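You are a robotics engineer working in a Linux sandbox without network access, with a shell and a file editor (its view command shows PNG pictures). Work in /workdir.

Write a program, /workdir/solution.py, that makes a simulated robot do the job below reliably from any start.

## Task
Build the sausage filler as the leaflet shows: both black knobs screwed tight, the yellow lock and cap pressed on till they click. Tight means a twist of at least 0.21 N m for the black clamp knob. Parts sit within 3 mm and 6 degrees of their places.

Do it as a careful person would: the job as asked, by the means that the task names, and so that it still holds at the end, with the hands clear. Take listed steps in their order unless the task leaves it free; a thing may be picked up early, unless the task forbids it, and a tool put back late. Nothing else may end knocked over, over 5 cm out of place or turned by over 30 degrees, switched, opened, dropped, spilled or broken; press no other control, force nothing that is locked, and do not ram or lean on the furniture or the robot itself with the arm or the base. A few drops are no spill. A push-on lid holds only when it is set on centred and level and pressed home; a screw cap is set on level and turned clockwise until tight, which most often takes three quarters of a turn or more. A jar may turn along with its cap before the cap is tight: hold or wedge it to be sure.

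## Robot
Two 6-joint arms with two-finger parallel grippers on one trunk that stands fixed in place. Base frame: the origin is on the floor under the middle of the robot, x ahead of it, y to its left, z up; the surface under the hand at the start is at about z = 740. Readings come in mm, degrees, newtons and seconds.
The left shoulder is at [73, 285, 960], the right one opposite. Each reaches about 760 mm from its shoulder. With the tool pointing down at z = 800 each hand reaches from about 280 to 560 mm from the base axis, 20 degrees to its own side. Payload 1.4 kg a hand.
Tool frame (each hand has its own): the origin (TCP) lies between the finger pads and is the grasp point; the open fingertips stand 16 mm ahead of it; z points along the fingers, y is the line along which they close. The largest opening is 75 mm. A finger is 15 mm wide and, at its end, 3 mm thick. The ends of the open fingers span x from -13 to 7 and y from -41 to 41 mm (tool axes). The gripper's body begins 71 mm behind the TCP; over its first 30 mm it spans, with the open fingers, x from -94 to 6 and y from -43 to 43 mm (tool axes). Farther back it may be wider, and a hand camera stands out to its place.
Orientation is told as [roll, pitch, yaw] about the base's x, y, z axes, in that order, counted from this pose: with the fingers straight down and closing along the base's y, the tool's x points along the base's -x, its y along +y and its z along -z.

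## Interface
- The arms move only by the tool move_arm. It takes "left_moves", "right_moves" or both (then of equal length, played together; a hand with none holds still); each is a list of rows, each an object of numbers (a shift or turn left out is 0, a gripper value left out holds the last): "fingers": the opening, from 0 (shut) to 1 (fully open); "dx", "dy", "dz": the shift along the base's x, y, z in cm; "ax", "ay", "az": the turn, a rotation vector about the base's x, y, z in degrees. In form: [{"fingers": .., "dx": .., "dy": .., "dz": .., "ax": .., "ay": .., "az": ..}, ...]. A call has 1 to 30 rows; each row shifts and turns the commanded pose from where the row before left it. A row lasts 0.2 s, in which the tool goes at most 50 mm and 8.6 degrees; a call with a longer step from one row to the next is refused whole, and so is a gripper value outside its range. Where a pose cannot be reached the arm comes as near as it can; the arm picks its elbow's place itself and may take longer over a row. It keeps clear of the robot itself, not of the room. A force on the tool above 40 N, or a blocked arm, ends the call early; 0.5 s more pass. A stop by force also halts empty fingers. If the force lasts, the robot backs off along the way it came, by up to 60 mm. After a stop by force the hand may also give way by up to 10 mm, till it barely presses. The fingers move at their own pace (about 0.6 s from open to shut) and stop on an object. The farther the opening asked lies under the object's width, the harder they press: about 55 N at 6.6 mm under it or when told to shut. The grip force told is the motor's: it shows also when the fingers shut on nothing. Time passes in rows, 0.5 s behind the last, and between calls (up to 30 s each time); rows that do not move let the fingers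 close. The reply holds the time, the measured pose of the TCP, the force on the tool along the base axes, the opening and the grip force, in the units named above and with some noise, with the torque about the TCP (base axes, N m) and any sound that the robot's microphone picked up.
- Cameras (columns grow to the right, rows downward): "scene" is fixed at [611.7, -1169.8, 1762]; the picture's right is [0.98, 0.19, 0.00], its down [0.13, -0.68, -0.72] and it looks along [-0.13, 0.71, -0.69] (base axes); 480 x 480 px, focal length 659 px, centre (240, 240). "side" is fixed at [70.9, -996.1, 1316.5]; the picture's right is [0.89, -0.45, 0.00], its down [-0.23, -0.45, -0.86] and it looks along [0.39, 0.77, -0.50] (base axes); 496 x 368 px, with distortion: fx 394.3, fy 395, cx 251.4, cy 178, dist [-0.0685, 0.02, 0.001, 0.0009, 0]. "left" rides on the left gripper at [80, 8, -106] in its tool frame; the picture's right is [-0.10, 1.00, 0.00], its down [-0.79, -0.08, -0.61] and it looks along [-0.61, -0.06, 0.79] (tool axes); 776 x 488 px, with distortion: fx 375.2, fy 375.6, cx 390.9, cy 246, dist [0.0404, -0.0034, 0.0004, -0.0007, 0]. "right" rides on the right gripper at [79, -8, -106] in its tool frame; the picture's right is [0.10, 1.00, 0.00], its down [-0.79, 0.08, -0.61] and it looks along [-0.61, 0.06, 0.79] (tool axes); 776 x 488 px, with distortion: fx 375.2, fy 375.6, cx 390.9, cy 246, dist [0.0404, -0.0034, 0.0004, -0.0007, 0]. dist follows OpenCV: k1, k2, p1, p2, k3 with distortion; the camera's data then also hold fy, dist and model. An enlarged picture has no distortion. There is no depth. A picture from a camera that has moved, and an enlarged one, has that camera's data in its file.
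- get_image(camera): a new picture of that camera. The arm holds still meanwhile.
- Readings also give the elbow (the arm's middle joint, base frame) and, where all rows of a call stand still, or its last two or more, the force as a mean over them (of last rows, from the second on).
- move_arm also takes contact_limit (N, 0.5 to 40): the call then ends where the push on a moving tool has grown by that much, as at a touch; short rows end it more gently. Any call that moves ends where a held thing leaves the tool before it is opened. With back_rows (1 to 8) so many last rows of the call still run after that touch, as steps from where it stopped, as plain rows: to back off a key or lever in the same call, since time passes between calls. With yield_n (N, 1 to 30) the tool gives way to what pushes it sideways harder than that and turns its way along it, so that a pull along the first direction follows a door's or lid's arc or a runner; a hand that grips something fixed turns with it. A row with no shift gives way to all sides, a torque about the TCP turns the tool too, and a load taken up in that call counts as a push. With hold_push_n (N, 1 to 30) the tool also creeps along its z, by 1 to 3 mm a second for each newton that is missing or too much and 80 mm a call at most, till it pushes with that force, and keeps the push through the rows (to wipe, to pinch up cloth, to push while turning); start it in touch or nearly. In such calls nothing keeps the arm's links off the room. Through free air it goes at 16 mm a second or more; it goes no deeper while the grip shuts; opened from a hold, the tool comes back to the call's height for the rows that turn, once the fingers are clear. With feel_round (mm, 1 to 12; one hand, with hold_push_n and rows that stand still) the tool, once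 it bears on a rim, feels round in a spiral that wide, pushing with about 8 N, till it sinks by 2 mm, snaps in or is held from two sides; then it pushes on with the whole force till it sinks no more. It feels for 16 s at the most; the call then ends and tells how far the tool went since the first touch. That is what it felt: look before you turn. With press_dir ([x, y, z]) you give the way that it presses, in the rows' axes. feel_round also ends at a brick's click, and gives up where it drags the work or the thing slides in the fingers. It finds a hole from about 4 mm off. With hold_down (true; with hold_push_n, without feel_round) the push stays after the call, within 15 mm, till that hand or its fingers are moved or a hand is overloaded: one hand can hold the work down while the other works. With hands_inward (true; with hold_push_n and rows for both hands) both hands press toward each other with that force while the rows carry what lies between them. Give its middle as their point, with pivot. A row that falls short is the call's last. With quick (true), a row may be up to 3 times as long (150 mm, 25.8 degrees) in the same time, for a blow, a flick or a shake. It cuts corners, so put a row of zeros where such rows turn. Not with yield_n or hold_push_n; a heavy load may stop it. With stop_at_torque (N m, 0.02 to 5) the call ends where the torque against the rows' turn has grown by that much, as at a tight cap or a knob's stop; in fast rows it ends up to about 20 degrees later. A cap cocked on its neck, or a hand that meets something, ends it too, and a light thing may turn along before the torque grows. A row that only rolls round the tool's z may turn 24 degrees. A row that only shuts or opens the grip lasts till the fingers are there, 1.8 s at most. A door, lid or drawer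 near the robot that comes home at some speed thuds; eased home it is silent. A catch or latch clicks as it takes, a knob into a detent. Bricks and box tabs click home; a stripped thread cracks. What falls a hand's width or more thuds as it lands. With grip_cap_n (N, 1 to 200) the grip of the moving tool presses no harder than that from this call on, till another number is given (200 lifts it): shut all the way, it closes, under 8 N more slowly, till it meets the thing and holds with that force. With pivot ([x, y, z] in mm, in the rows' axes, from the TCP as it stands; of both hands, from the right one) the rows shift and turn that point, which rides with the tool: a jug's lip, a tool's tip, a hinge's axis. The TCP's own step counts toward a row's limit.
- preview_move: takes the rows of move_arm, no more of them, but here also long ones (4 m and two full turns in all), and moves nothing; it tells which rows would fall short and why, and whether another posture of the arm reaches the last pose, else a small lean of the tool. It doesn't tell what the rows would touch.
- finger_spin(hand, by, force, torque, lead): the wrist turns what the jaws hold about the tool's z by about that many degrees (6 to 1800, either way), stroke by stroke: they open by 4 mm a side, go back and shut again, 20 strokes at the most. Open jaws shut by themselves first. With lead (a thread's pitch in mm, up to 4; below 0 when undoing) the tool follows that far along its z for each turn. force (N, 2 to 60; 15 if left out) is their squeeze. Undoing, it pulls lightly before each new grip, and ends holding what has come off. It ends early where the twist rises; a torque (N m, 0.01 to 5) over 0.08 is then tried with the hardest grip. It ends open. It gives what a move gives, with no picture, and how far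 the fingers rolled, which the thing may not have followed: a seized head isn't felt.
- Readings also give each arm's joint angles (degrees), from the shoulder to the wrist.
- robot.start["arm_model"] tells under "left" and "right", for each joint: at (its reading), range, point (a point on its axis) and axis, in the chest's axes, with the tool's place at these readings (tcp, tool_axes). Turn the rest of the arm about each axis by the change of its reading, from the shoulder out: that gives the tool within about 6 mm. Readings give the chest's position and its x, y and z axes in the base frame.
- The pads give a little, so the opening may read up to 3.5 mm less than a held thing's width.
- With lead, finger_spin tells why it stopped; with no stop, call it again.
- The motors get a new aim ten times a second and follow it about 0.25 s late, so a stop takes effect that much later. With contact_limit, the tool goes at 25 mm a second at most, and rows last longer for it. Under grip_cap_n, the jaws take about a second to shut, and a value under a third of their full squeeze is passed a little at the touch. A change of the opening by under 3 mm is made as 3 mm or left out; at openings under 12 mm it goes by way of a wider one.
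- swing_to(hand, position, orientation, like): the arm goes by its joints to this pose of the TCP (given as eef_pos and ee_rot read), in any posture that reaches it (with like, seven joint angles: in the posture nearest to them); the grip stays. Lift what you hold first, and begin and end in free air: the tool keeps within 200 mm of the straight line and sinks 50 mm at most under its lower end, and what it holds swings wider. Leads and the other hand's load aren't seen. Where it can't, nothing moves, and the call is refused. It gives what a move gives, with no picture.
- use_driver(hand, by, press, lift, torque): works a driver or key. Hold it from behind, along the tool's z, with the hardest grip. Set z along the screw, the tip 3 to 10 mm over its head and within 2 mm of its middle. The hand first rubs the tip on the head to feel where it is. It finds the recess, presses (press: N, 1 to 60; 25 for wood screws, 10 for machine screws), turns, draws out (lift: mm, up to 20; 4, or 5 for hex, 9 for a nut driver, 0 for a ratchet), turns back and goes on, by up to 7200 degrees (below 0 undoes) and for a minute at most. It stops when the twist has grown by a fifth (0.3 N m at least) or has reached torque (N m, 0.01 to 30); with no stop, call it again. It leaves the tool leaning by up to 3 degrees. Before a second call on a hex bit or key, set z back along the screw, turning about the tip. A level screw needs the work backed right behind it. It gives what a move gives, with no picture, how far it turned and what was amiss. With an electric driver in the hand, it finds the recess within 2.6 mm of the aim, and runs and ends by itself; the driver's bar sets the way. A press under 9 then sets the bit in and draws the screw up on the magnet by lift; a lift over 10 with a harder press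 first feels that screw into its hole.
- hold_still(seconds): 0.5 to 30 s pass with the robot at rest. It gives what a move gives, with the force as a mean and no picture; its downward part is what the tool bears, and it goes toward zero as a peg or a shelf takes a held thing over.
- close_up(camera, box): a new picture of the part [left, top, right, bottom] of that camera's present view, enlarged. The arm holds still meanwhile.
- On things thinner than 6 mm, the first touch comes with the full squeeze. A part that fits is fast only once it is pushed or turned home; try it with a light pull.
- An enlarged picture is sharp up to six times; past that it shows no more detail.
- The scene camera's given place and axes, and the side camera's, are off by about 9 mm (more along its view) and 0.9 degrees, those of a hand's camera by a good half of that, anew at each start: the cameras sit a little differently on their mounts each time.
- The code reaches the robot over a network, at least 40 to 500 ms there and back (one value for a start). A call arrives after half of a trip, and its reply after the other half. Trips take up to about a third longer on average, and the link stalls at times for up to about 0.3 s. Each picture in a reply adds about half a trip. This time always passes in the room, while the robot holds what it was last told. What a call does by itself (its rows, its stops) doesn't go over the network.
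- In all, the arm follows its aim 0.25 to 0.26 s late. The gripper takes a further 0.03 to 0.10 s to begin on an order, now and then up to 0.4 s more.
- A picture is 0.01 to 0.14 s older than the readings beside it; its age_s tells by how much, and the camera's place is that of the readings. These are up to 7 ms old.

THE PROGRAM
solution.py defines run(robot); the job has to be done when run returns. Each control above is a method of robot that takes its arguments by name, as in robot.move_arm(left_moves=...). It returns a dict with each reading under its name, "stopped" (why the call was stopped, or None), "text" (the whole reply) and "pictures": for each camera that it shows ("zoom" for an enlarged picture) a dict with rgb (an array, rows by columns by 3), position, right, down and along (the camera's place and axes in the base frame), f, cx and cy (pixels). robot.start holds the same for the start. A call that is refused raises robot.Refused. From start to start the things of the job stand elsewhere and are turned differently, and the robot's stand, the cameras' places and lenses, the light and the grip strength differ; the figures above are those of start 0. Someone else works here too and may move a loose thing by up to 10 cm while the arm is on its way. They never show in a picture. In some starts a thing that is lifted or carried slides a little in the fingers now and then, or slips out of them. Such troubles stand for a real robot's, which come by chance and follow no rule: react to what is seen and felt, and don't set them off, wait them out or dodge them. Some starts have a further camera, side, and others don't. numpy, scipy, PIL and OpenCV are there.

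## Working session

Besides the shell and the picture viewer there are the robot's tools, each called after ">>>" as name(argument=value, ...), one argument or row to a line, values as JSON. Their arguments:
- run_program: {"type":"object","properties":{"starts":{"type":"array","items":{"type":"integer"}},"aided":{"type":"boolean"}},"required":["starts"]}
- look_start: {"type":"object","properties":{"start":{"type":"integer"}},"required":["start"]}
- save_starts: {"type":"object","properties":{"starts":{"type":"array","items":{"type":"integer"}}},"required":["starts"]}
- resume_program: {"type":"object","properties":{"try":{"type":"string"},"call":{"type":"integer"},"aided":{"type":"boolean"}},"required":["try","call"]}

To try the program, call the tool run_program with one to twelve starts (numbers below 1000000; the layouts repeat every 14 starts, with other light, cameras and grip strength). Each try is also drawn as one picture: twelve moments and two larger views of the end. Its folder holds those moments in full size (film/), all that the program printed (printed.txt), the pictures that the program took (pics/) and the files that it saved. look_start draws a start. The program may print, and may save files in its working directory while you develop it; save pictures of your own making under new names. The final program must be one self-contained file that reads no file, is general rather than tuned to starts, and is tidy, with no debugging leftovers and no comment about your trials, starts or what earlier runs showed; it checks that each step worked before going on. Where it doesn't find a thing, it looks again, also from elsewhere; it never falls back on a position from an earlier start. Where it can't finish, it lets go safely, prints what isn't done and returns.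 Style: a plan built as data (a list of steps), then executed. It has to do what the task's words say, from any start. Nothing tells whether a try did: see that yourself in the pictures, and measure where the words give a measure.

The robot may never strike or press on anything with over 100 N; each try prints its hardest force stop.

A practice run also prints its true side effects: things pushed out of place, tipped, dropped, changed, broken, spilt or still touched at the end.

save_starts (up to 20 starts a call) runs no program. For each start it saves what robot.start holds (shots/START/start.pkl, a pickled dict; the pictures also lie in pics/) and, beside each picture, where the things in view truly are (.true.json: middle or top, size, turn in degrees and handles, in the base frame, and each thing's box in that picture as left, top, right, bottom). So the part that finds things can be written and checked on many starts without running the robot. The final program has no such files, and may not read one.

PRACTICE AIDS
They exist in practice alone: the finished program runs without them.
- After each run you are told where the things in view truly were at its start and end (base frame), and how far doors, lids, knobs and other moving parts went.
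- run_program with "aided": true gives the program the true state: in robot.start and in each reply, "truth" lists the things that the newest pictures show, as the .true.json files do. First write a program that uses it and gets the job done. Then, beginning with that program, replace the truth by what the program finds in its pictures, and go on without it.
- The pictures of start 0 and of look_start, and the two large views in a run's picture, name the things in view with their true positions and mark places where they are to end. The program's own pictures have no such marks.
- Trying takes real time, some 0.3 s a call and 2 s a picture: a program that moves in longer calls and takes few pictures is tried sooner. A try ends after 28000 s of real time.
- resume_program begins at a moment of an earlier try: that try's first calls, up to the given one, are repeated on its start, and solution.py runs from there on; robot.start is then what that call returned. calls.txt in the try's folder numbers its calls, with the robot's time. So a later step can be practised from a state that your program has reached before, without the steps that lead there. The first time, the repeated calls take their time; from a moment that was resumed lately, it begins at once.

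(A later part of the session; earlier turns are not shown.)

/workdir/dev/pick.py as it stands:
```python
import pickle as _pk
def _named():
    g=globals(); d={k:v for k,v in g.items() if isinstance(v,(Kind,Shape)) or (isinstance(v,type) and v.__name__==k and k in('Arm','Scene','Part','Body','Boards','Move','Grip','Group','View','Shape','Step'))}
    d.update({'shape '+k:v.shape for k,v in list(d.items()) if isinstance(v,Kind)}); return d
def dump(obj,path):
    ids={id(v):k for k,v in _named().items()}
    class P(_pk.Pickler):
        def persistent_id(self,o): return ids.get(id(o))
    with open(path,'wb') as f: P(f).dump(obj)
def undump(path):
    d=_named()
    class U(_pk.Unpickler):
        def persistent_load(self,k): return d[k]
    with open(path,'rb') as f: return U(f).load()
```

```bash
cd /workdir; sed -n 430,820p src/m_skills.py; cat src/n_plan.py
```

```text
        self.rig.fingers(arm, freed(grip))
        self.rise(arm, height)

    def lay_down(self, move, hold):
        """Sets the held part down at the move's goal, with the tool at that pose on it."""
        arm, part, self.move = move.arm, move.arm.held, move
        self.travel(arm, arm.reach(shift(z=HOVER) @ move.goal @ hold))
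        self.rise(arm, carry(move.goal, part.shape.skin)[:, 2].min() - 2 - part.skin[:, 2].min(), 6)
        self.let_go(arm, move.grip, HOVER)
        part.stance = move.goal
        part.lay(part.at)
        if not self.sight(arm, part, 16):
            raise Setback(f"the {part.kind.name} is not where it was laid")
        part.lay(part.at)

    def park(self, part, taken=False, step=None, depth=2):
        """Lays a part on a free spot outside the cells that are taken, other parts out of its way first."""
        scene, stage = self.scene, staged(step or last_fitting(part.kind), self.scene.site)
        for _ in range(4):
            others = [other for other in scene.loose if other is not part]
            move = plan_parking(self.arms, scene, part, taken | scene.bench(), scene.obstacles(), stage)
            if move and self.take(part, move):
                return self.lay_down(move, move.grip.tool)
            if not move:
                move = depth and plan_parking(self.arms, scene, part, taken | scene.bench(), scene.obstacles(*others), stage)
                if not move:
                    break
                blockers, needed = in_the_way(move, HOVER, others)
                for blocker in blockers:
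                    self.park(blocker, taken | needed, depth=depth - 1)
        raise Stuck(f"the {part.kind.name} cannot be moved")

    def uncover(self, kind):
        """Looks again for a part that has not been seen, then behind the larger loose parts."""
        covers = sorted(self.scene.loose, key=lambda part: -part.shape.reach)[:2]
        for cover in (None, *covers):
            if not self.scene.lying(kind):
                if cover in self.scene.loose:
                    self.park(cover, footprint(cover, 60))
                self.rest()
                self.look_round()
        if not self.scene.lying(kind):
            raise Setback(f"the {kind.name} is not to be seen")

    def fetch(self, step):
        """Takes a part for a step in such a way that it can be built in. Gives the move."""
        scene = self.scene

        def easiest(*ignored):
            moves = [(not part.toppled and plan_move(self.arms, part, stage.seat, stage.rise,
                                                     *[scene.obstacles(part, *ignored)] * 2), part)
                     for part in scene.lying(step.kind)]
            return min(moves, key=lambda item: item[0].cost if item[0] else np.inf)

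        self.uncover(step.kind)
        for _ in range(10):
            stage = staged(step, scene.base.at)
            move, part = easiest()
            if move and self.take(part, move):
                return move
            if not move:
                move, part = easiest(*scene.loose)
                others = [other for other in scene.loose if other is not part]
                blockers, needed = in_the_way(move, stage.rise, others) if move else ([], False)
                for blocker in blockers:
                    self.park(blocker, needed)
                if not blockers:
                    self.park(part, step=step)
        raise Setback(f"the {step.kind.name} cannot be taken")

    # ---- making room for the work

    def place_base(self, step):
        """Draws the base by its rods to where the hands can do all steps well, loose parts out of its way first."""
        scene, needs = self.scene, bench_needs()
        for pulls in (2, 2, 2, 1, 1):
            hitches = ((draw, plan_hitch(self.arms, draw, scene.obstacles(scene.base, *draw.in_the_way)))
                       for draw in plan_draws(self.arms, scene, needs, pulls))
            draw = next((draw for draw, hitch in hitches if hitch), None)
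            if draw is None:
                break
            scene.planned = draw.goal
            for part in draw.in_the_way:
                self.park(part, draw.swept)
            for part in crowded(self.arms, scene, scene.loose, draw.goal, 12):
                with contextlib.suppress(Stuck):
                    self.park(part, draw.swept)
            hitch = plan_hitch(self.arms, draw, scene.obstacles(scene.base))
            if hitch:
                self.pull(*hitch, draw)
        scene.planned = None

    def clear_bench(self, step):
        """Moves away the loose parts that the growing filler would shut in."""
        for part in crowded(self.arms, self.scene, self.scene.loose, self.scene.base.at, 4):
            with contextlib.suppress(Stuck):
                self.park(part)

    def pull(self, arm, tools, draw):
        """Holds a rod and leads it across the table, with more force where the hand stays behind."""
        self.spread(arm, 34)
        self.travel(arm, arm.reach(tools[0]))
        self.glide(arm, tools[1], 8)
        self.rig.fingers(arm, 0)
        if abs(arm.opening - 2 * ROD_RADIUS + 1) > 3.5:
            raise Setback("the fingers missed the rod")
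        way, force, reached = unit((tools[-2] - tools[1])[:3, 3]), 8.0, arm.tool
        for tool in (*tools[2:-1], *[tools[-2]] * 4):
            if (tools[-2] - arm.tool)[:3, 3] @ way < 4 or not self.glide(arm, tool, 7, free=False, force=force * way):
                break
            force, reached = np.clip(force + 0.25 * (tool - arm.tool)[:3, 3] @ way, 0, 20), arm.tool
        self.glide(arm, arm.tool, free=False)
        holds_rod = arm.opening > ROD_RADIUS
        self.rig.fingers(arm, 34)
        gaps = [((arm.tool if holds_rod else reached) - tool)[:2, 3] for tool in tools[1:-1]]
        self.scene.move_base(min(((norm(gap), shift(*gap) @ at) for gap, at in zip(gaps, draw.poses)), key=lambda item: item[0])[1])
        if holds_rod:
            self.glide(arm, arm.tool @ inverse(tools[-2]) @ tools[-1], 8)
        self.rise(arm, 120, 20)
        self.overlook(arm)

    # ---- fitting

    def tool_for(self, arm, seat, height):
        return self.scene.base.at @ shift(z=height) @ seat @ inverse(arm.grip)

    def offset(self, part, seat):
        """Where a part is from its seat, in the base's axes."""
        return between(seat, inverse(self.scene.base.at) @ part.at)

    def hover(self, arm, seat, entry, tolerance, free):
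        """Holds a part just over an opening, such that the shoulder alone would lower it in."""
        mouth, point = arm.reach(self.tool_for(arm, seat, entry - 0.5)), arm.grip[:3, 3]
        self.settle(arm, arm.tools(self.dipped(arm, mouth, point, -4)), point, tolerance, 5 if free else 2, free)

    def dip(self, arm, seat, height):
        """Brings the held part to that height by the shoulder alone; the other joints stay stuck where they are."""
        goal = self.dipped(arm, arm.joints, arm.grip[:3, 3], self.offset(arm.held, seat)[2] - height)
        self.rig.follow({arm: np.array([arm.joints, goal])}, 2, free=False)

    def sidle(self, arm, seat, entry, attempt):
        """Sets a corner of the nozzle's flange between the slot's lips, and slides it along the back wall till it drops in.

        Tells whether the hand has the room for that, from one side or the other.
        """
        axes, obstacles = self.scene.base.at[:3, :3], self.scene.obstacles(arm.held)
        first = np.sign((arm.shoulder - arm.held.middle) @ axes[:, 0]) * (-1) ** attempt
        for side in (first, -first):
            tools = [self.tool_for(arm, shift(side * x, y) @ seat @ turn("z", side * roll), entry + z) for x, y, z, roll, _ in SIDLE]
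            joints = arm.solve(np.array(tools))
            if headroom(joints).min() > 1 and clearance(arm, joints, arm.opening, obstacles).min() > -4:
                self.glide(arm, tools[0], 4)
                self.settle(arm, tools[0], arm.grip[:3, 3], 1.0)
                for tool, (*_, push) in zip(tools[1:], SIDLE[1:]):
                    self.glide(arm, tool, 2, free=False, force=axes @ np.multiply(push, (side, 1, 1)))
                return True
        return False

    def stir(self, arm, seat):
        """Leads the held part round in a small spiral while it bears lightly on a rim; the wheel is also turned to and fro."""
        ways = np.linspace(0.3, 1, 26)[:, None] * spins(9)[np.arange(26) % 9, :3, 0]
        ways[-1] = 0
        height, twist = self.offset(arm.held, seat)[2] - 1, 12 * (arm.held.kind is WHEEL)
        path = arm.reach(np.array([shift(*1.5 * way) @ self.tool_for(arm, seat @ turn("z", twist * way[0]), height) for way in ways]))
        self.rig.send({arm: arm.aims(path, 1.8 * ways - 2.5 * UP)}, 3)

    def engage(self, arm, seat, entry, depth, host, free):
        """Sets the held part into an opening that begins at the entry's height; tries anew where it lands on the rim.

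        Gives the seat, moved to where the host has the opening.
        """
        part, spot, aim = arm.held, seat[:3, 3] + entry * UP, seat
        inside, play = (depth + 2.8, 9 if part.kind in (BARREL, PISTON) else 4) if depth < entry else (depth + 1.5, 1.3)
        for attempt in range(14):
            self.hover(arm, aim, entry, 2.0, free)
            if attempt % 4 == 3:
                self.watch(arm, spot, entry)
            if not self.compare(arm, part, spot, host):
                self.watch(arm, spot, entry)
                if not self.compare(arm, part, spot, host, True):
                    raise Setback(f"the {part.kind.name} cannot be made out over the base")
            change = host.seat @ inverse(host.place) if host else np.eye(4)
            yaw = wrap(bearing(change[:, 0]) + 30 * (attempt // 3), 90)
            aim = nudged(seat, (*(carry(change, spot) - spot)[:2], 0, 0, 0, yaw * (part.kind is WHEEL)))
            if part.kind is not NOZZLE or not self.sidle(arm, aim, entry, attempt):
                scatter = CHANCE.normal(0, min(0.12 * attempt, 0.7) * (depth < entry), 2)
                self.hover(arm, shift(*scatter) @ aim, entry, 0.6, free)
                self.dip(arm, aim, depth)
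                if self.offset(part, aim)[2] > inside and depth < entry:
                    self.stir(arm, aim)
                if self.offset(part, aim)[2] > inside:
                    self.dip(arm, aim, depth)
            offset = self.offset(part, aim)
            if offset[2] < inside and norm(offset[:2]) < play:
                return aim
            self.dip(arm, aim, entry + 5)
        raise Setback(f"the {part.kind.name} does not go in")

    def lower(self, arm, seat, height):
        """Slides the engaged part down to that height, a short way at a time. Tells whether it got near."""
        push, offset = 0, self.offset(arm.held, seat)
        while offset[2] > height + 2 and push < 10:
            aside, before = self.scene.base.at[:3, :2] @ offset[:2], offset[2]
            self.glide(arm, shift(*aside / 2) @ self.tool_for(arm, seat, max(height, before - 14)), 5,
                       free=False, force=-push * UP)
            offset = self.offset(arm.held, seat)
            push += 3 * (offset[2] > before - 4)
        return offset[2] < height + 6

    def insert(self, arm, step, seat):
        """Lowers the held part onto its seat through the openings that it has yet to pass. Tells whether it got there."""
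        def before(entry):
            return self.offset(arm.held, seat)[2] > entry - 3.5

        if before(step.entries[0]):
            self.compare(arm, arm.held, seat[:3, 3] + step.entries[0] * UP)
            self.glide(arm, self.tool_for(arm, seat, step.entries[0] + 4), 4)
        for entry, after, host in zip(step.entries, (*step.entries[1:], None), (*step.hosts, None, None)):
            floor = after + 3 if after else step.stop + step.drop
            host = next((part for part in self.scene.built if part.kind is host), None)
            aim = self.engage(arm, seat, entry, max(entry - 6, floor), host, entry == step.entries[0]) if before(entry) else seat
            if not self.lower(arm, aim, floor):
                return False
        if step.kind is WHEEL:
            self.square_up(arm, seat, host)
        return True

    def square_up(self, arm, seat, piston):
        """Turns the wheel to and fro by its play on the spindle, so that both end square to the base."""
        for yaw in (6, -6, 0):
            self.glide(arm, self.tool_for(arm, seat @ turn("z", yaw), 1), 8, free=False)
        piston.seat = piston.place

    def left_at_work(self, step):
        """Looks whether a part that is missed, or was last seen there, lies at the step's seat. Gives it and a move for it."""
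        scene, stage = self.scene, staged(step, self.scene.base.at)
        near = [part for part in scene.lying(step.kind) if scene.base.gaps(part.skin).min() < 60
                and part.middle[2] > TABLE + 25 and part.skin[:, 2].min() > TABLE + 8]
        if not self.troubled or not near and not scene.lacks(step.kind):
            return None
        scene.parts = [part for part in scene.parts if part not in near]
        part = Part(step.kind, stage.seat)
        move = plan_move(self.arms, part, stage.seat, stage.rise, *[scene.obstacles()] * 2)
        if not move:
            return None
        arm, part.at = move.arm, move.goal
        move.grip.cost += 0.5
        self.spread(arm, freed(move.grip))
        self.travel(arm, arm.reach(shift(z=headway(part, move.grip)) @ move.goal @ move.grip.tool))
        self.watch(arm, step.seat[:3, 3] + step.entries[0] * UP, stage.rise)
        if not self.inspect(arm, part, [*(other.at for other in near), move.goal, shift(z=-step.release) @ move.goal]):
            return None
        if part.kind is RING:
            view = self.rig.look(arm)
            if judge(view, hue_mask(view, RING.hue), RING, part.at, [*arm.hand(), *scene.bodies()], 2.5)[0] < 0.4:
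                return None
        part.stance = part.at
        scene.parts.append(part)
        return (part, move) if norm((part.at - move.goal)[:2, 3]) < 30 else None

    def bring(self, step):
        """Fetches a part and holds it over its seat. Gives it and its move."""
        move = self.fetch(step)
        arm, self.rig.clicked = move.arm, False
        self.travel(arm, arm.reach(shift(z=step.entries[0] + 14 - step.release) @ move.goal @ inverse(arm.grip)))
        self.sight_held(arm, 8)
        self.watch(arm, step.seat[:3, 3] + step.entries[0] * UP, step.entries[0] + 14)
        return arm.held, move

    def fit_part(self, step):
        """Sets a part on its seat, and mends that as long as it does not sit well."""
        part, move = self.left_at_work(step) or self.bring(step)
        arm, top = move.arm, step.entries[0] + 14
        seat = nearest_turn(step.kind, step.seat, inverse(self.scene.base.at) @ move.goal)
        for _ in range(4):
            if arm.held and not self.insert(arm, step, seat):
                self.rise(arm, top - self.offset(part, seat)[2], 6)
                continue
            if arm.held:
                self.let_go(arm, move.grip, headway(part, move.grip))
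            if not self.inspect(arm, part, [part.at, self.scene.base.at @ seat]):
                raise Setback(f"the {part.kind.name} is not to be seen on its seat")
            if part.kind is PISTON:
                self.sight_square(arm, part, 0.003)
            offset = self.offset(part, seat)
            if sits_well(offset, step):
                part.place, part.seat = seat, nudged(seat, offset * (0, 0, step.stop > 0, 0, 0, part.kind is PISTON))
                return
            if step.kind is RING:
                arm = self.nudge(part, seat)
            else:
                wedged = norm(offset[:2]) < 8 and offset[2] < step.entries[0] - 10
                axis = (part.at @ inverse(self.scene.base.at @ seat))[:3, 2]
                self.glide(arm, shift(*headway(part, move.grip) * axis) @ part.at @ move.grip.tool, 6)
                self.grasp(arm, part, replace(move.grip, skew=None), 6 if wedged else top - offset[2])
        raise Setback(f"the {part.kind.name} does not sit well")

    def nudge(self, ring, seat):
        """Pushes a ring that hangs on the cup's ledge from within towards its low side. Gives the arm that did it."""
        way, floor = unit(ring.at[:3, 2] * (1, 1, 0)), carry(self.scene.base.at, seat[:3, 3])
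        arm, tool = plan_press(self.arms, floor + 2 * UP + 6 * way, self.scene.obstacles(ring), 36)
        tool = shift(*-2 * UP - 6 * way) @ self.come_over(arm, tool, 36, 30)
        self.glide(arm, tool, 4, free=False, force=-1.5 * UP)
        self.glide(arm, shift(*(15 - 6 * abs(way @ tool[:3, 1])) * way) @ tool, 2, free=False, force=2 * way - 1.5 * UP)
        self.glide(arm, tool, 3, free=False)
        self.rise(arm, 45)
        self.watch(arm, seat[:3, 3], 0)
        return arm

    def inspect(self, arm, part, guesses):
        """Finds a part that was let go at the work, at one of these poses. Tells whether it was made out."""
        for again, k in itertools.product((False, True), range(len(guesses))):
            part.at = guesses[-1 - k]
            spot = carry(inverse(self.scene.base.at) @ part.at, part.shape.middle)
            if again and not k:
                self.watch(arm, spot, 0)
            if self.compare(arm, part, spot + part.shape.middle[2] * (part.kind is not NOZZLE) * UP, None, again):
                return True
        return False

    # ---- pressing and screwing

    def come_over(self, arm, tool, gap, height):
        """Brings the empty hand to that height over a pose at the work. Gives that pose as the hand then sees it."""
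        on_base = inverse(self.scene.base.at) @ tool
        self.spread(arm, gap)
        self.travel(arm, arm.reach(shift(z=height) @ tool))
        self.sight_work(arm)
        return self.scene.base.at @ on_base

    def press(self, step):
        """Presses a part home with the shut fingertips, harder and harder till it clicks."""
        part = self.scene.part_on(step.seat)
        arm, tool = plan_press(self.arms, carry(part.at, (0, 0, part.shape.high[2])), self.scene.obstacles(part))
        tool = self.come_over(arm, tool, 0, 15)
        self.settle(arm, shift(z=5) @ tool, np.array([0, 0, 16.0]), 1.0)
        self.glide(arm, shift(z=-1) @ tool, 2, free=False)
        home = shift(z=-self.offset(part, part.place)[2]) @ tool
        for force in (8, 15, 22, 29, 36, 44):
            if self.rig.clicked or not self.glide(arm, home, 2, rest=4, free=False, force=-force * UP):
                break
        self.glide(arm, arm.tool, rest=5, free=False)
        self.rise(arm, 25)
        if not self.rig.clicked:
            raise Setback(f"the {part.kind.name} has not clicked")
        part.seat = part.place

    def tighten(self, step):
        """Screws a knob down stroke by stroke till the twist shows that it is tight."""
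        scene, rig, knob = self.scene, self.rig, self.scene.part_on(step.seat)
        arm, tools = plan_strokes(self.arms, scene.base.at @ knob.place, scene.obstacles(knob))
        middle = len(tools) // 2
        tools = self.come_over(arm, tools[middle], 46, 26) @ inverse(tools[middle]) @ tools
        self.glide(arm, tools[middle], 6)

        def swing_to(last):
            first = np.argmin([norm(between(arm.tool, tool)) for tool in tools])
            passed = np.linspace(first, last, abs(last - first) + 1).astype(int)
            rig.follow({arm: np.vstack([arm.joints, arm.reach(tools[passed])])}, 48)

        for _ in range(13 * 72 // (len(tools) - 3)):
            swing_to(0)
            self.settle(arm, tools[0], np.array([0, 0, 10.0]), 1.5, 3)
            rig.fingers(arm, 0)
            if abs(arm.opening - 28.5) > 4:
                raise Setback("the fingers missed the knob")
            rig.follow({arm: arm.reach(tools[:3])}, 30, 1, free=False, force=-1.5 * UP)
            loose = arm.torque[2] < 0.3 and rig.follow({arm: arm.reach(tools[2:-3])}, 44, 1, free=False, force=-1.5 * UP,
                                                       stop_at_torque=0.22)
            tight = (not loose or arm.torque[2] > 0.3) and self.wring(arm, scene.base.at @ knob.place)
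            self.glide(arm, arm.tool, free=False)
            rig.fingers(arm, 44)
            if tight:
                swing_to(middle)
                self.rise(arm, 26)
                knob.seat = knob.place
                return
        raise Setback("the knob does not get tight")

    def wring(self, arm, axis):
        """Turns on a little about an upright axis. Tells whether the twist rose to that of a tight knob."""
        start, twists = inverse(axis) @ arm.tool, []
        for angle in np.arange(2, 15, 2):
            self.rig.send({arm: arm.aims(arm.reach([axis @ turn("z", -angle) @ start]))}, 3)
            twists.append(arm.torque[2])
            if min(twists[-2:]) > 0.42:
                break
        return np.sort(twists)[-2:].mean() > 0.33


# ---------------------------------------------------------------- the plan

@dataclass(eq=False)
class Step:
    """A step of the leaflet: a part and its seat on the base.

    Heights over the seat: where the part has to find its way into an opening (which a host may have), where it
    stops till it is pressed or screwed home, and how far it drops when the fingers cannot follow it down.
    """
    action: str
    kind: Kind = None
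    seat: np.ndarray = None
    entries: tuple = ()
    hosts: tuple = ()
    stop: float = 0.0
    drop: float = 0.0

    def __str__(self):
        return self.action.replace("_", " ") + (f" ({self.kind.name})" if self.kind else "")

    @property
    def release(self):
        return max(self.stop + self.drop, 2.5)


PLAN = [
    Step("survey"),
    Step("place_base"),
    Step("clear_bench"),
    Step("fit_part", NOZZLE, NOZZLE_SEAT, (44,)),
    Step("fit_part", LOCK, LOCK_SEAT, (7,), stop=2.0),
    Step("press", LOCK, LOCK_SEAT),
    Step("fit_part", RING, shift(z=CUP_FLOOR), (15.5,), drop=15.5),
    Step("fit_part", BARREL, shift(z=CUP_FLOOR + 4), (8,)),
    Step("fit_part", PISTON, shift(z=CUP_FLOOR + 4), (110,), (BARREL,)),
    Step("fit_part", BRIDGE, shift(z=169.2), (69, 43, 34), (PISTON, PISTON)),
    Step("fit_part", WASHER, shift(ROD_X, 0, 179), (24,)),
    Step("fit_part", WASHER, shift(-ROD_X, 0, 179), (24,)),
    Step("fit_part", KNOB, KNOB_SEATS[0], (20,), stop=8.0),
    Step("tighten", KNOB, KNOB_SEATS[0]),
    Step("fit_part", KNOB, KNOB_SEATS[1], (20,), stop=8.0),
    Step("tighten", KNOB, KNOB_SEATS[1]),
    Step("fit_part", WHEEL, shift(z=212), (26, 14), (PISTON, PISTON)),
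    Step("fit_part", CAP, CAP_SEAT, (12,), (PISTON,), 3.0),
    Step("press", CAP, CAP_SEAT),
    Step("rest"),
]


def run(robot):
    builder = Builder(robot)
    for k, step in enumerate(PLAN):
        if not builder.do(step):
            builder.give_up()
            print("Not done:", ", ".join(map(str, PLAN[k:])))
            return
    print("The sausage filler is built.")
```

```bash
cd /workdir; sed -n 286,312p src/l_planning.py; cat dev/cases.py dev/x7.py dev/x6.py; cat /tmp/p3.py; cat /tmp/p2.py
```

```text
    room = np.minimum(scene.room, distance_map(~taken))
    spots = GROUND[(room > 30) & (GROUND[..., 0] > 240) & (GROUND[..., 0] < 660) & (np.abs(GROUND[..., 1]) < 600)]
    places = [shift(*spot) @ turn("z", CHANCE.uniform(0, 360)) @ stance for spot in CHANCE.permutation(spots)[:count]]
    places = [(on_map(room, carry(place, part.shape.skin[:200])).min(), place) for place in places]
    return [((25 + 150 * part.toppled) / free, place) for free, place in places if free > 18][:250]


def some_turns(kind, at):
    return at @ kind.symmetry[::len(kind.symmetry) // 8 + 1]


def easiest_places(arms, part, obstacles, places, onward=None):
    """The part as it would lie at those of the places to which it is carried best.

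    Where it is to go on from there, onward has for each arm the tool's poses on it, each with what it costs later.
    """
    def least(holds, place):
        return min(((hold_costs(arm, tools, some_turns(part.kind, place), HOVER).min(1) + costs).min()
                    for arm in arms if holds[arm] for tools, costs in [zip(*holds[arm])]), default=np.inf)

    now = {arm: [] for arm in arms}
    for arm, grip, cost in itertools.islice(takers(arms, part, obstacles), 60 if part.toppled else 24):
        now[arm].append((grip.tool, cost))
    places = [(cost + least(now, place) + norm((place - part.at)[:3, 3]) / 400, place) for cost, place in places]
    places = [(cost + (least(onward, place) if onward else 0), place) for cost, place in places if np.isfinite(cost)]
    return [Part(part.kind, place) for cost, place in sorted(places, key=lambda item: item[0])[:12] if np.isfinite(cost)]

# cases.py name [glob of runs] [-v] [kind] : re-runs recorded perception cases with the current src
exec(open('/workdir/dev/off.py').read()); exec(open('/workdir/dev/pick.py').read())
np.set_printoptions(precision=1, suppress=True, linewidth=200)
_stems = {}
def stems_of(run):
    if run not in _stems:
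        calls = [int(l.split()[0]) for l in open(run + '/calls.txt') if l.split()[-1] in ('get_image', 'close_up')]
        files = sorted((f[:-4] for f in glob.glob(run + '/pics/*.png') if '/000_' not in f), key=lambda f: int(f.split('/')[-1].split('_')[0]))
        _stems[run] = dict(zip(calls[-len(files):], files))
    return _stems[run]
class FakeRig(Rig):
    def __init__(s, arms, stems): s.arms, s.pics, s.used = arms, [loadpic(f) for f in stems], set()
    def picture(s, arm, points=None):
        eye = (chain(arm.side, arm.reading)[0] @ arm.told_mount)[:3, 3]
        own = [k for k, p in enumerate(s.pics) if norm(np.array(p['position']) - eye) < 8]
        k = next((k for k in own if k not in s.used), own[-1]); s.used.add(k)
        arm.locate(camera_pose(s.pics[k]) @ inverse(arm.told_mount)); return s.pics[k]
LAST = {}
_fit = fit
def fit(views, bodies, others=(), reaches=(3, 1.5, 0.7)):
    r = _fit(views, bodies, others, reaches); LAST['fit'] = (views, bodies, others, r); LAST['n'] = LAST.get('n', 0) + 1; return r
_refit = refit
def refit(views, body, others, *a, **k):
    r = _refit(views, body, others, *a, **k); LAST['fit'] = (views, [body], others, [r]); LAST.setdefault('refits', []).append(r); return r
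def load_case(f):
    run, n = f.split('/cases/')[0], int(f.split('/')[-1][:4])
    arms, S, watcher, args = undump(f); T = pickle.load(open(f[:-4] + '.true', 'rb'))
    b = Builder.__new__(Builder); b.arms, b.scene, b.watcher = arms, S, watcher
    for p in S.parts: p.shape = p.kind.shape
    b.rig = FakeRig(arms, [s for c, s in stems_of(run).items() if n < c <= T['last']])
    LAST.clear(); return b, args, T
def case_files(name, runs='04*'): return sorted(f for f in glob.glob('/workdir/runs/%s/cases/*_%s.pkl' % (runs, name)) if os.path.exists(f[:-4] + '.true') and f.split('/')[-1][5:-4] == name)
def tag(f): return f.split('/')[-3].replace('_start', '/') + ':' + f.split('/')[-1][:4]
def show(out='/tmp/m.png', scale=.85):
    views, bodies, others, r = LAST['fit']; sheet([cv2.resize(overlay(v, bodies, others, gain=1.2), (776, 488)) for v in views], 2, out, scale)
def pmap(f, items):
    import multiprocessing as mp
    with mp.get_context('fork').Pool(2) as p: return p.map(f, items, 1)
def one_compare(f):
    b, args, T = load_case(f); part = args[1]; t0 = time.process_time(); _b = borne_out; S = []; globals()['borne_out'] = lambda *s: (S.append(s), _b(*s))[1]; ok = b.compare(*args); globals()['borne_out'] = _b; r = (S[part is args[0].held:] + LAST['fit'][3])[:2]
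    e = carry(inverse(b.scene.base.at), part.middle) - carry(inverse(T['base']), T['abs']) if T['abs'] is not None and T['base'] is not None else np.full(3, np.nan)
    if part.kind is KNOB: e = e - (0, 0, 2)
    return dict(f=f, kind=part.kind.name, held=part is args[0].held, ok=ok, e=e, sup=r, base=between(T['base'], b.scene.base.at)[[0, 1, 2, 5]] if T['base'] is not None else None, cpu=time.process_time() - t0, tilt=(round(lean(part.at), 1), T['tilt']))
def one_sight(f):
    b, args, T = load_case(f); arm, part = args[:2]; e0 = part.middle - T['abs'] if T['abs'] is not None else np.zeros(3)
    t0 = time.process_time(); ok = b.sight(arm, part, args[-1])
    return dict(f=f, kind=part.kind.name, reach=args[-1], ok=ok, e0=e0, e=part.middle - T['abs'] if T['abs'] is not None else np.zeros(3), sup=LAST['refits'], tilt=180 - lean(arm.tool), yaw=(round(bearing(part.at[:, 0])), T['yaw']), cpu=time.process_time() - t0)
def one_held(f):
    b, args, T = load_case(f); arm = args[0]; part = arm.held; e0 = part.middle - T['abs'] if T['abs'] is not None else np.zeros(3); g0 = arm.grip
    ok = b.sight_held(*args[:2])
    return dict(f=f, kind=part.kind.name, ok=ok, e0=e0, e=part.middle - T['abs'] if T['abs'] is not None else np.zeros(3), sup=LAST['refits'], move=between(g0, arm.grip))
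def sups(r): return ' '.join('%.2f/%d' % x for x in r)
ATTEMPTS = 3
def topple(b, part, angle):
    S = b.scene
    for _ in range(5):
        obst = S.obstacles()
        places = parking_places(S, part, S.bench(), part.kind.tipped(angle))
        move = next(filter(None, (plan_move(b.arms, part, laid.at, HOVER, obst, S.obstacles(part), True) for laid in easiest_places(b.arms, part, obst, places))), None)
        if move and b.take(part, move):
            b.lay_down(move, move.grip.tool); return
        if not move:
            if part.toppled: raise Setback('no toppling')
            b.park(part)
def tilts(): return [(t['name'][-6:], t.get('tilt'), t['centre']) for t in SPY[0].truth or [] if t['name'] in ('nylon washer', 'black clamp knob', 'yellow spindle cap')]
def guarded(b, f, *a):
    try: f(*a); return True
    except b.troubles as e:
        print('Setback: %s' % e); b.back_out(); b.look_round()
def experiment(b, first):
    if first == 0: steps(b, 0, 1)
    S = b.scene
    if first <= 1:
        near = lambda kind: min((p for p in S.lying(kind) if not p.toppled), key=lambda p: min(norm(p.middle - a.shoulder) for a in b.arms))
        k = near(KNOB)
        if guarded(b, topple, b, k, 84): guarded(b, topple, b, k, 158)
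        guarded(b, topple, b, near(CAP), 84)
        guarded(b, topple, b, near(WASHER), 90)
        guarded(b, topple, b, near(KNOB), 84)
        b.rest(); checkpoint(b, 2)
    S.parts = [p for p in S.parts if p.kind not in (KNOB, CAP, WASHER)]
    b.look_round()
    _print('found', [(p.kind.name[-4:], round(lean(p.at))) for p in S.parts if p.kind in (KNOB, CAP, WASHER)]); log('#### truth', tilts())
    for kind in (KNOB, CAP, WASHER):
        for i in range(kind.count):
            n = 0
            for _ in range(8):
                L = sorted((p for p in S.lying(kind) if not getattr(p, 'done', False)), key=lambda p: not p.toppled)
                if not L: break
                p = L[0]; n += 1
                if guarded(b, b.park, p) and not p.toppled: p.done = True; break
            t = true_of(NAMES[kind.name], p.middle)
            _print(kind.name, 'parks', n, 'lean %.0f true %s' % (lean(p.at), t and t.get('tilt')))
    b.rest()
ATTEMPTS = 3
def experiment(b, first):
    steps(b, first)
exec(open('/workdir/dev/cases.py').read())
fs=case_files('sight','050*')
def kindof(f):
    arms,S,w,args=undump(f); return args[1].kind.name, args[-1], pickle.load(open(f[:-4]+'.true','rb'))['tilt'], lean(args[1].at)
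K=dict(zip(fs,pmap(kindof,fs)))
P=[f for f in fs if K[f][0]=='black knob' and K[f][1]>10 and (K[f][2]!=0 or K[f][3]>5)]
print(len(P))
def one(f):
    b,args,T=load_case(f); arm,part=args[:2]; ok=b.sight(arm,part,args[-1]); v=LAST['fit'][0][0]
    px=v.project(part.middle)[0]; r=26*v.focal[0]/norm(part.middle-v.eye)
    im=np.exp(v.tone)-25; im=np.clip(255*(im/140)**0.6,0,255).astype(np.uint8)
    t=Trace(v,Body(part.shape,part.at),[part]); 
    M=np.array([[-100/r,0,100+100*px[0]/r],[0,-100/r,100+100*px[1]/r]]); im=cv2.warpAffine(im,M,(200,200))
    for u in t.project()[1]@M[:,:2].T+M[:,2]: cv2.circle(im,(int(u[0]*16),int(u[1]*16)),8,(0,255,0),-1,cv2.LINE_AA,4)
    cv2.putText(im,'%s %.0f/%s'%(tag(f)[4:],lean(part.at),T['tilt']),(2,12),0,.42,(255,0,0),1)
    return im
ims=pmap(one,P[:42]); sheet(ims,7)
exec(open('/workdir/dev/cases.py').read())
fs=case_files('sight','04[3-8]*')
def kindof(f):
    arms,S,w,args=undump(f); return args[1].kind.name, args[-1]
K=dict(zip(fs,pmap(kindof,fs)))
P=[f for f in fs if K[f][0] in ('washer','black knob','yellow cap') and K[f][1]>10]
print(len(P))
_os=other_stances
def one(f):
    b,args,T=load_case(f); arm,part=args[:2]; R=[]
    def os_(*a):
        first=LAST['refits'][-1]; R.append(first); r=list(_os(*a)); R.extend((x[0],x[1],round(lean(x[2]))) for x in r); return r
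    globals()['other_stances']=os_
    l0=lean(part.at); t0=time.process_time(); ok=b.sight(arm,part,args[-1])
    return dict(f=f,kind=part.kind.name,ok=ok,l0=l0,l=lean(part.at),tilt=T['tilt'],R=R,e=part.middle-T['abs'] if T['abs'] is not None else np.zeros(3),cpu=time.process_time()-t0)
res=pmap(one,P); pickle.dump(res,open('/tmp/r2.pkl','wb'))
for k in ('washer','black knob','yellow cap'):
    rs=[r for r in res if r['kind']==k]; print(k,len(rs),'cpu',np.mean([r['cpu'] for r in rs]).round(1),'fails',sum(not r['ok'] for r in rs),'err',np.percentile([norm(r['e'][:2]) for r in rs if r['ok']],[50,90,100]))
    rs.sort(key=lambda r:-(max([evidence(*x) for x in r['R'][1:]]+[-9])-1.15*evidence(*r['R'][0])))
    for r in rs[:12]: print('  ',tag(r['f']),r['ok'],'%.0f>%.0f true %s'%(r['l0'],r['l'],r['tilt']),r['e'],' '.join('%.2f/%d'%x[:2]+('@%d'%x[2] if len(x)>2 else '') for x in r['R']))
```

```bash
cd /workdir; for d in runs/049_start*; do echo "== $d $(wc -l < $d/calls.txt)"; grep -v '^$' $d/printed.txt | cut -c1-160 | head -14; done
```

```text
== runs/049_start70 993
The sausage filler is built.
== runs/049_start71 1148
The sausage filler is built.
== runs/049_start72 1322
Setback: the base is not where it was.
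Setback: the black knob cannot be made out over the base.
The sausage filler is built.
== runs/049_start73 1022
The sausage filler is built.
== runs/049_start74 1168
Setback: the black knob is not where it was.
The sausage filler is built.
== runs/049_start75 928
Setback: the blue ring does not sit well.
Setback: the washer has slipped from the fingers.
Setback: the washer is not where it was.
Setback: the washer is not where it was.
Setback: the washer is not where it was.
Setback: the washer is not where it was.
Setback: the washer is not where it was.
Setback: the washer is not where it was.
Not done: fit part (washer), fit part (black knob), tighten (black knob), fit part (black knob), tighten (black knob), fit part (hand wheel), fit part (yellow c
== runs/049_start76 1064
Setback: the piston is not to be seen on its seat.
Setback: the red bridge has slipped from the fingers.
Setback: the hand wheel has slipped from the fingers.
Setback: the piston is not to be seen.
Setback: the piston is not to be seen.
Setback: the piston is not to be seen.
Not done: fit part (piston), fit part (red bridge), fit part (washer), fit part (washer), fit part (black knob), tighten (black knob), fit part (black knob), ti
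== runs/049_start77 687
Setback: the fingers missed the barrel.
Setback: the barrel is not where it was.
Setback: the right hand cannot reach there.
Setback: the right hand cannot reach there.
Setback: the right hand cannot reach there.
Setback: the right hand cannot reach there.
Not done: fit part (barrel), fit part (piston), fit part (red bridge), fit part (washer), fit part (washer), fit part (black knob), tighten (black knob), fit pa
== runs/049_start78 1164
The sausage filler is built.
== runs/049_start79 1093
Setback: the yellow cap is not where it was.
The sausage filler is built.
== runs/049_start80 1170
The sausage filler is built.
== runs/049_start81 1556
Setback: the black knob has slipped from the fingers.
Setback: the black knob is not to be seen.
Setback: the black knob is not to be seen.
Setback: the black knob does not sit well.
Setback: the black knob does not sit well.
Setback: the black knob does not sit well.
Not done: fit part (black knob), tighten (black knob), fit part (hand wheel), fit part (yellow cap), press (yellow cap), rest
```

```bash
cd /workdir; for d in runs/050_start*; do echo "== $d $(wc -l < $d/calls.txt)"; grep -v '^$' $d/printed.txt | cut -c1-200 | head -24; done; cat dev/harness.py
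```

```text
== runs/050_start0 375
found [('knob', 0), (' cap', 0), ('sher', 0), ('knob', 90), ('sher', 90)]
black knob parks 1 lean 0 true 0
black knob parks 1 lean 0 true []
yellow cap parks 1 lean 0 true []
249 the washer cannot be moved
283 the washer cannot be moved
309 the washer cannot be moved
washer parks 4 lean 0 true []
washer parks 1 lean 0 true []
calls 375 clock 882 cpu 202
== runs/050_start1 300
found [(' cap', 0), ('sher', 0), ('knob', 0), ('sher', 90), ('knob', 90)]
black knob parks 1 lean 0 true 180
black knob parks 1 lean 0 true 180
yellow cap parks 1 lean 0 true 0
washer parks 1 lean 0 true 0
washer parks 1 lean 0 true 0
calls 300 clock 638 cpu 112
== runs/050_start11 712
found [('knob', 0), (' cap', 0), ('sher', 0), ('sher', 90), ('knob', 90)]
black knob parks 1 lean 0 true 0
black knob parks 1 lean 0 true []
yellow cap parks 1 lean 0 true []
282 the washer cannot be moved
314 the washer cannot be moved
340 the washer cannot be moved
366 the washer cannot be moved
392 the washer cannot be moved
418 the washer cannot be moved
444 the washer cannot be moved
470 the washer cannot be moved
washer parks 8 lean 90 true []
496 the washer cannot be moved
524 the washer cannot be moved
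550 the washer cannot be moved
578 the washer cannot be moved
604 the washer cannot be moved
630 the washer cannot be moved
656 the washer cannot be moved
682 the washer cannot be moved
washer parks 8 lean 90 true []
calls 712 clock 1580 cpu 204
== runs/050_start3 363
75 no toppling
found [(' cap', 0), ('sher', 0), ('sher', 90), ('knob', 90), ('knob', 90)]
black knob parks 1 lean 0 true 0
black knob parks 1 lean 0 true 0
yellow cap parks 2 lean 0 true []
289 the washer is not where it was
washer parks 2 lean 0 true []
washer parks 1 lean 0 true []
calls 363 clock 849 cpu 140
== runs/050_start6 294
found [('knob', 0), (' cap', 0), ('sher', 0), ('knob', 90), ('sher', 90)]
black knob parks 1 lean 0 true []
black knob parks 1 lean 0 true 180
yellow cap parks 1 lean 0 true 0
washer parks 1 lean 13 true []
washer parks 1 lean 0 true []
calls 294 clock 625 cpu 132
== runs/050_start8 506
73 no toppling
found [(' cap', 0), ('sher', 0), ('sher', 90), ('knob', 90), ('knob', 90)]
black knob parks 1 lean 0 true 0
black knob parks 8 lean 90 true 90
yellow cap parks 1 lean 0 true 180
washer parks 1 lean 1 true 0
washer parks 1 lean 0 true 0
calls 506 clock 1122 cpu 168


# ================================================================ dev harness
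import os, pickle, time, sys, traceback
exec(open('/workdir/dev/pick.py').read())
np.set_printoptions(precision=1, suppress=True, linewidth=200)
LOG = open('log.txt', 'w'); DEPTH = [0]; SPY = [None]
NAMES = {'nozzle': 'filling nozzle', 'yellow lock': 'yellow nozzle lock', 'blue ring': 'blue sealing ring', 'barrel': 'filler barrel',
         'piston': 'piston', 'red bridge': 'red bridge', 'washer': 'nylon washer', 'black knob': 'black clamp knob',
         'hand wheel': 'hand wheel', 'yellow cap': 'yellow spindle cap'}


def log(*a):
    s = SPY[0]
    print('%4d %6.1f %s%s' % (s.n, s.clock, ' ' * DEPTH[0], ' '.join('%.2f' % x if isinstance(x, float) else str(x) for x in a)), file=LOG, flush=True)


class Spy:
    def __init__(self, robot, n):
        self.Refused = robot.Refused
        self._r, self.start, self.n, self.clock, self.truth, self.replies = robot, robot.start, n, robot.start.get('clock', 0.0), None, open('replies.txt', 'w')

    def watch(self):
        seen = vars(self).setdefault('seen', {})
        for t in self.truth or []:
            old = seen.get(t['name'])
            if old is not None and norm(np.subtract(old, t['centre'])[:2]) > 15 and t['name'] not in ('nylon washer', 'black clamp knob') and max(old[2], t['centre'][2]) - min(old[2], t['centre'][2]) < 3 and abs(old[2] - seen.get('z' + t['name'])) < 3:
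                log('MOVED', t['name'], old, t['centre'])
            seen[t['name']] = t['centre']; seen.setdefault('z' + t['name'], t['centre'][2])

    def __getattr__(self, name):
        f = getattr(self._r, name)

        def g(**kw):
            r = f(**kw); self.n += 1; self.clock = r.get('clock', self.clock); self.truth = r.get('truth', self.truth); self.watch()
            if 'left_force' in r:
                opts = {k: v for k, v in kw.items() if 'moves' not in k}
                print(self.n, name, opts, r['text'].split('truth')[0][:1500], file=self.replies, flush=True)
                extra = [l for l in r['text'].split('\n') if l and not l.startswith(('left_', 'right_', 'clock', 'chest', 'truth')) and 'joints allow' not in l and not l.startswith('stops so far')]
                if r['stopped'] or name != 'move_arm' or set(opts) or extra:
                    log('!', name, opts, ' / '.join(extra)[:400])
            return r
        return g


def true_of(name, near=None):
    c = [t for t in (SPY[0].truth or []) if t['name'] == name]
    return c and min(c, key=lambda t: 0 if near is None else norm(np.array(t['centre']) - near))


def true_base():
    t = true_of('sausage filler base')
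    return t and shift(*t['centre'][:2], TABLE) @ turn('z', t['yaw']) @ shift(0, 5)


def tell(self, part):
    """estimate against truth, absolute and relative to the base"""
    t, b = true_of(NAMES[part.kind.name], part.middle), true_base()
    if not t: return 'no truth'
    s = 'err %s' % (part.middle - t['centre'])
    if b is not None and len(b):
        s += ' on base est %s true %s' % (carry(inverse(self.scene.base.at), part.middle), carry(inverse(b), t['centre']))
    return s + ' tilt %.1f/%s yaw %.1f/%.1f' % (lean(part.at), t.get('tilt'), bearing(part.at[:, 0]), t['yaw'])


def rel(self, part):
    t, b = true_of(NAMES[part.kind.name], part.middle), true_base()
    if not t or not len(b): return 'no truth'
    e = carry(inverse(self.scene.base.at), part.middle); u = carry(inverse(b), t['centre'])
    return 'true %s relerr %s base %s tilt %.1f/%s yaw %.1f/%.0f' % (u, e - u, between(b, self.scene.base.at)[[0, 1, 2, 5]], lean(part.at), t.get('tilt'), bearing((inverse(self.scene.base.at) @ part.at)[:, 0]), wrap(t['yaw'] - bearing(b[:, 0])))


def snap(tag, view, bodies, others=()):
    cv2.imwrite('ov/%04d_%s.jpg' % (SPY[0].n, tag), drawn_on(view, bodies, others))


def drawn_on(view, bodies, others):
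    im = np.clip((np.exp(view.tone) - 25) * 1.2, 0, 255).astype(np.uint8)
    for b in bodies:
        t = Trace(view, b, (*bodies, *others))
        for u, v in t.project()[1] if len(t.contours) else ():
            cv2.circle(im, (int(u * 16), int(v * 16)), 16, (0, 255, 0), -1, cv2.LINE_AA, 4)
    os.makedirs('ov', exist_ok=True)
    return im[::-1, ::-1, ::-1]


def brief(x):
    if isinstance(x, Arm): return x.name
    if isinstance(x, Part): return x.kind.name
    if isinstance(x, Step): return '%s %s' % (x.action, x.kind and x.kind.name)
    if isinstance(x, Move): return 'Move(%s tilt %.0f->%.0f cost %.1f%s)' % (x.arm.name, 180 - lean(x.source @ x.grip.tool), 180 - lean(x.goal @ x.grip.tool), x.cost, ' rough' * x.grip.rough)
    if isinstance(x, np.ndarray): return str(x[:3, 3]) if x.shape == (4, 4) else str(x) if x.size < 8 else '.'
    if isinstance(x, (list, dict, Grip)): return '.'
    return '%.2f' % x if isinstance(x, float) else str(x)[:60]


def trace(name, after=None, quiet=False):
    if not hasattr(Builder, name): return
    f = getattr(Builder, name)

    def g(self, *a, **k):
        head = ' '.join([name, *map(brief, a), *('%s=%s' % (n, brief(v)) for n, v in k.items())])
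        if not quiet: log(head)
        DEPTH[0] += 1
        try: r = f(self, *a, **k)
        finally: DEPTH[0] -= 1
        try: more = after(self, *a) if after else ''
        except Exception as e: more = 'TRACE ' + repr(e)
        if quiet or after: log(head if quiet else '=' + name, '->', brief(r), more)
        return r
    setattr(Builder, name, g)


_fit = fit
LAST = {}


def fit(views, bodies, others=(), reaches=(3, 1.5, 0.7)):
    r = _fit(views, bodies, others, reaches); LAST['fit'] = (views, bodies, others, r); return r


_refit = refit


def refit(views, body, others, *a, **k):
    r = _refit(views, body, others, *a, **k); LAST['fit'] = (views, [body], others, [r]); return r


def shown(tag):
    views, bodies, others, r = LAST['fit']; snap(tag, views[-1], bodies, others); return 'sup %.2f/%d' % r[0]


def state(arm): return 'q %s F %s' % (arm.joints.round(), arm.force.round())
def moved(self, arm, tool, *_): return 'miss %s F %s' % (between(arm.tool, tool), arm.force.round())


def base_err(self):
    b = true_base()
    return 'base err %s' % between(b, self.scene.base.at) if b is not None and len(b) else ''


_learn = Arm.learn
LAG = open('lag.txt', 'w')


def learn(self):
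    print(SPY[0].n, self.side, 0 if self.held is None else self.held.kind.weight, *np.r_[self.reading, self.aim - self.reading, self.push, self.driven, (self.lag_terms(self.joints, self.driven) * self.lag).sum(-1), self.moved].round(3), file=LAG, flush=True)
    _learn(self)


Arm.learn = learn
_aims = Arm.aims


def aims(self, path, force=(0, 0, 0)):
    self.moved = path[-1] - self.joints
    return _aims(self, path, force)


Arm.aims = aims
exec(open('/workdir/dev/traces.py').read())


def checkpoint(b, k):
    dump(dict(arms=b.arms, rest={n: v for n, v in vars(b).items() if n not in ('rig', 'arms', 'views', 'troubles')}, k=k), 'state_%d.pkl' % SPY[0].n)
    log('#### checkpoint before step', k, 'cpu %.0f' % time.process_time())


def run(robot):
    first = 0
    spy = SPY[0] = Spy(robot, RESUME[1] if RESUME else 0)
    if RESUME:
        D = undump('/workdir/runs/%s/state_%d.pkl' % RESUME); b = Builder.__new__(Builder); b.rig = Rig.__new__(Rig)
        b.rig.robot, b.rig.clicked = spy, False; b.arms = b.rig.arms = D['arms']; b.watcher = None; b.troubles = Setback, robot.Refused, ValueError, cv2.error; vars(b).update(D['rest']); first = D['k']
        for a in b.arms:
            a.astray = getattr(a, 'astray', True)
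            if not hasattr(a, 'lag'): a.lag, a.doubt = np.c_[PLAY, np.tile((0.055, -0.02, 0), (6, 1))], np.tile(np.diag([0.15, 0.025, 0.025, 0.15]) ** 2, (6, 1, 1))
    else:
        b = Builder(spy)
    try:
        experiment(b, first)
    except Exception as e:
        log('CRASH', traceback.format_exc()[-900:]); print('CRASH', repr(e)[:200]); checkpoint(b, LAST.get('k', first))
    print('calls', spy.n, 'clock %.0f cpu %.0f' % (spy.clock, time.process_time()))


def steps(b, first, last=99):
    for k in range(first, min(len(PLAN), last)):
        LAST['k'] = k
        if not b.do(PLAN[k]):
            log('#### FAILED', str(PLAN[k])); _print('FAILED', PLAN[k]); checkpoint(b, k); return False
        checkpoint(b, k + 1)
    return True


_print = print


def print(*a, **k):
    if a and str(a[0]).startswith('Setback'):
        tb = traceback.extract_tb(sys.exc_info()[2]); log('!!!!', a[0], ' < '.join(f.name for f in tb[::-1] if f.name != 'g'))
        _print(SPY[0].n, a[0][9:70])
    else: _print(*a, **k)
```

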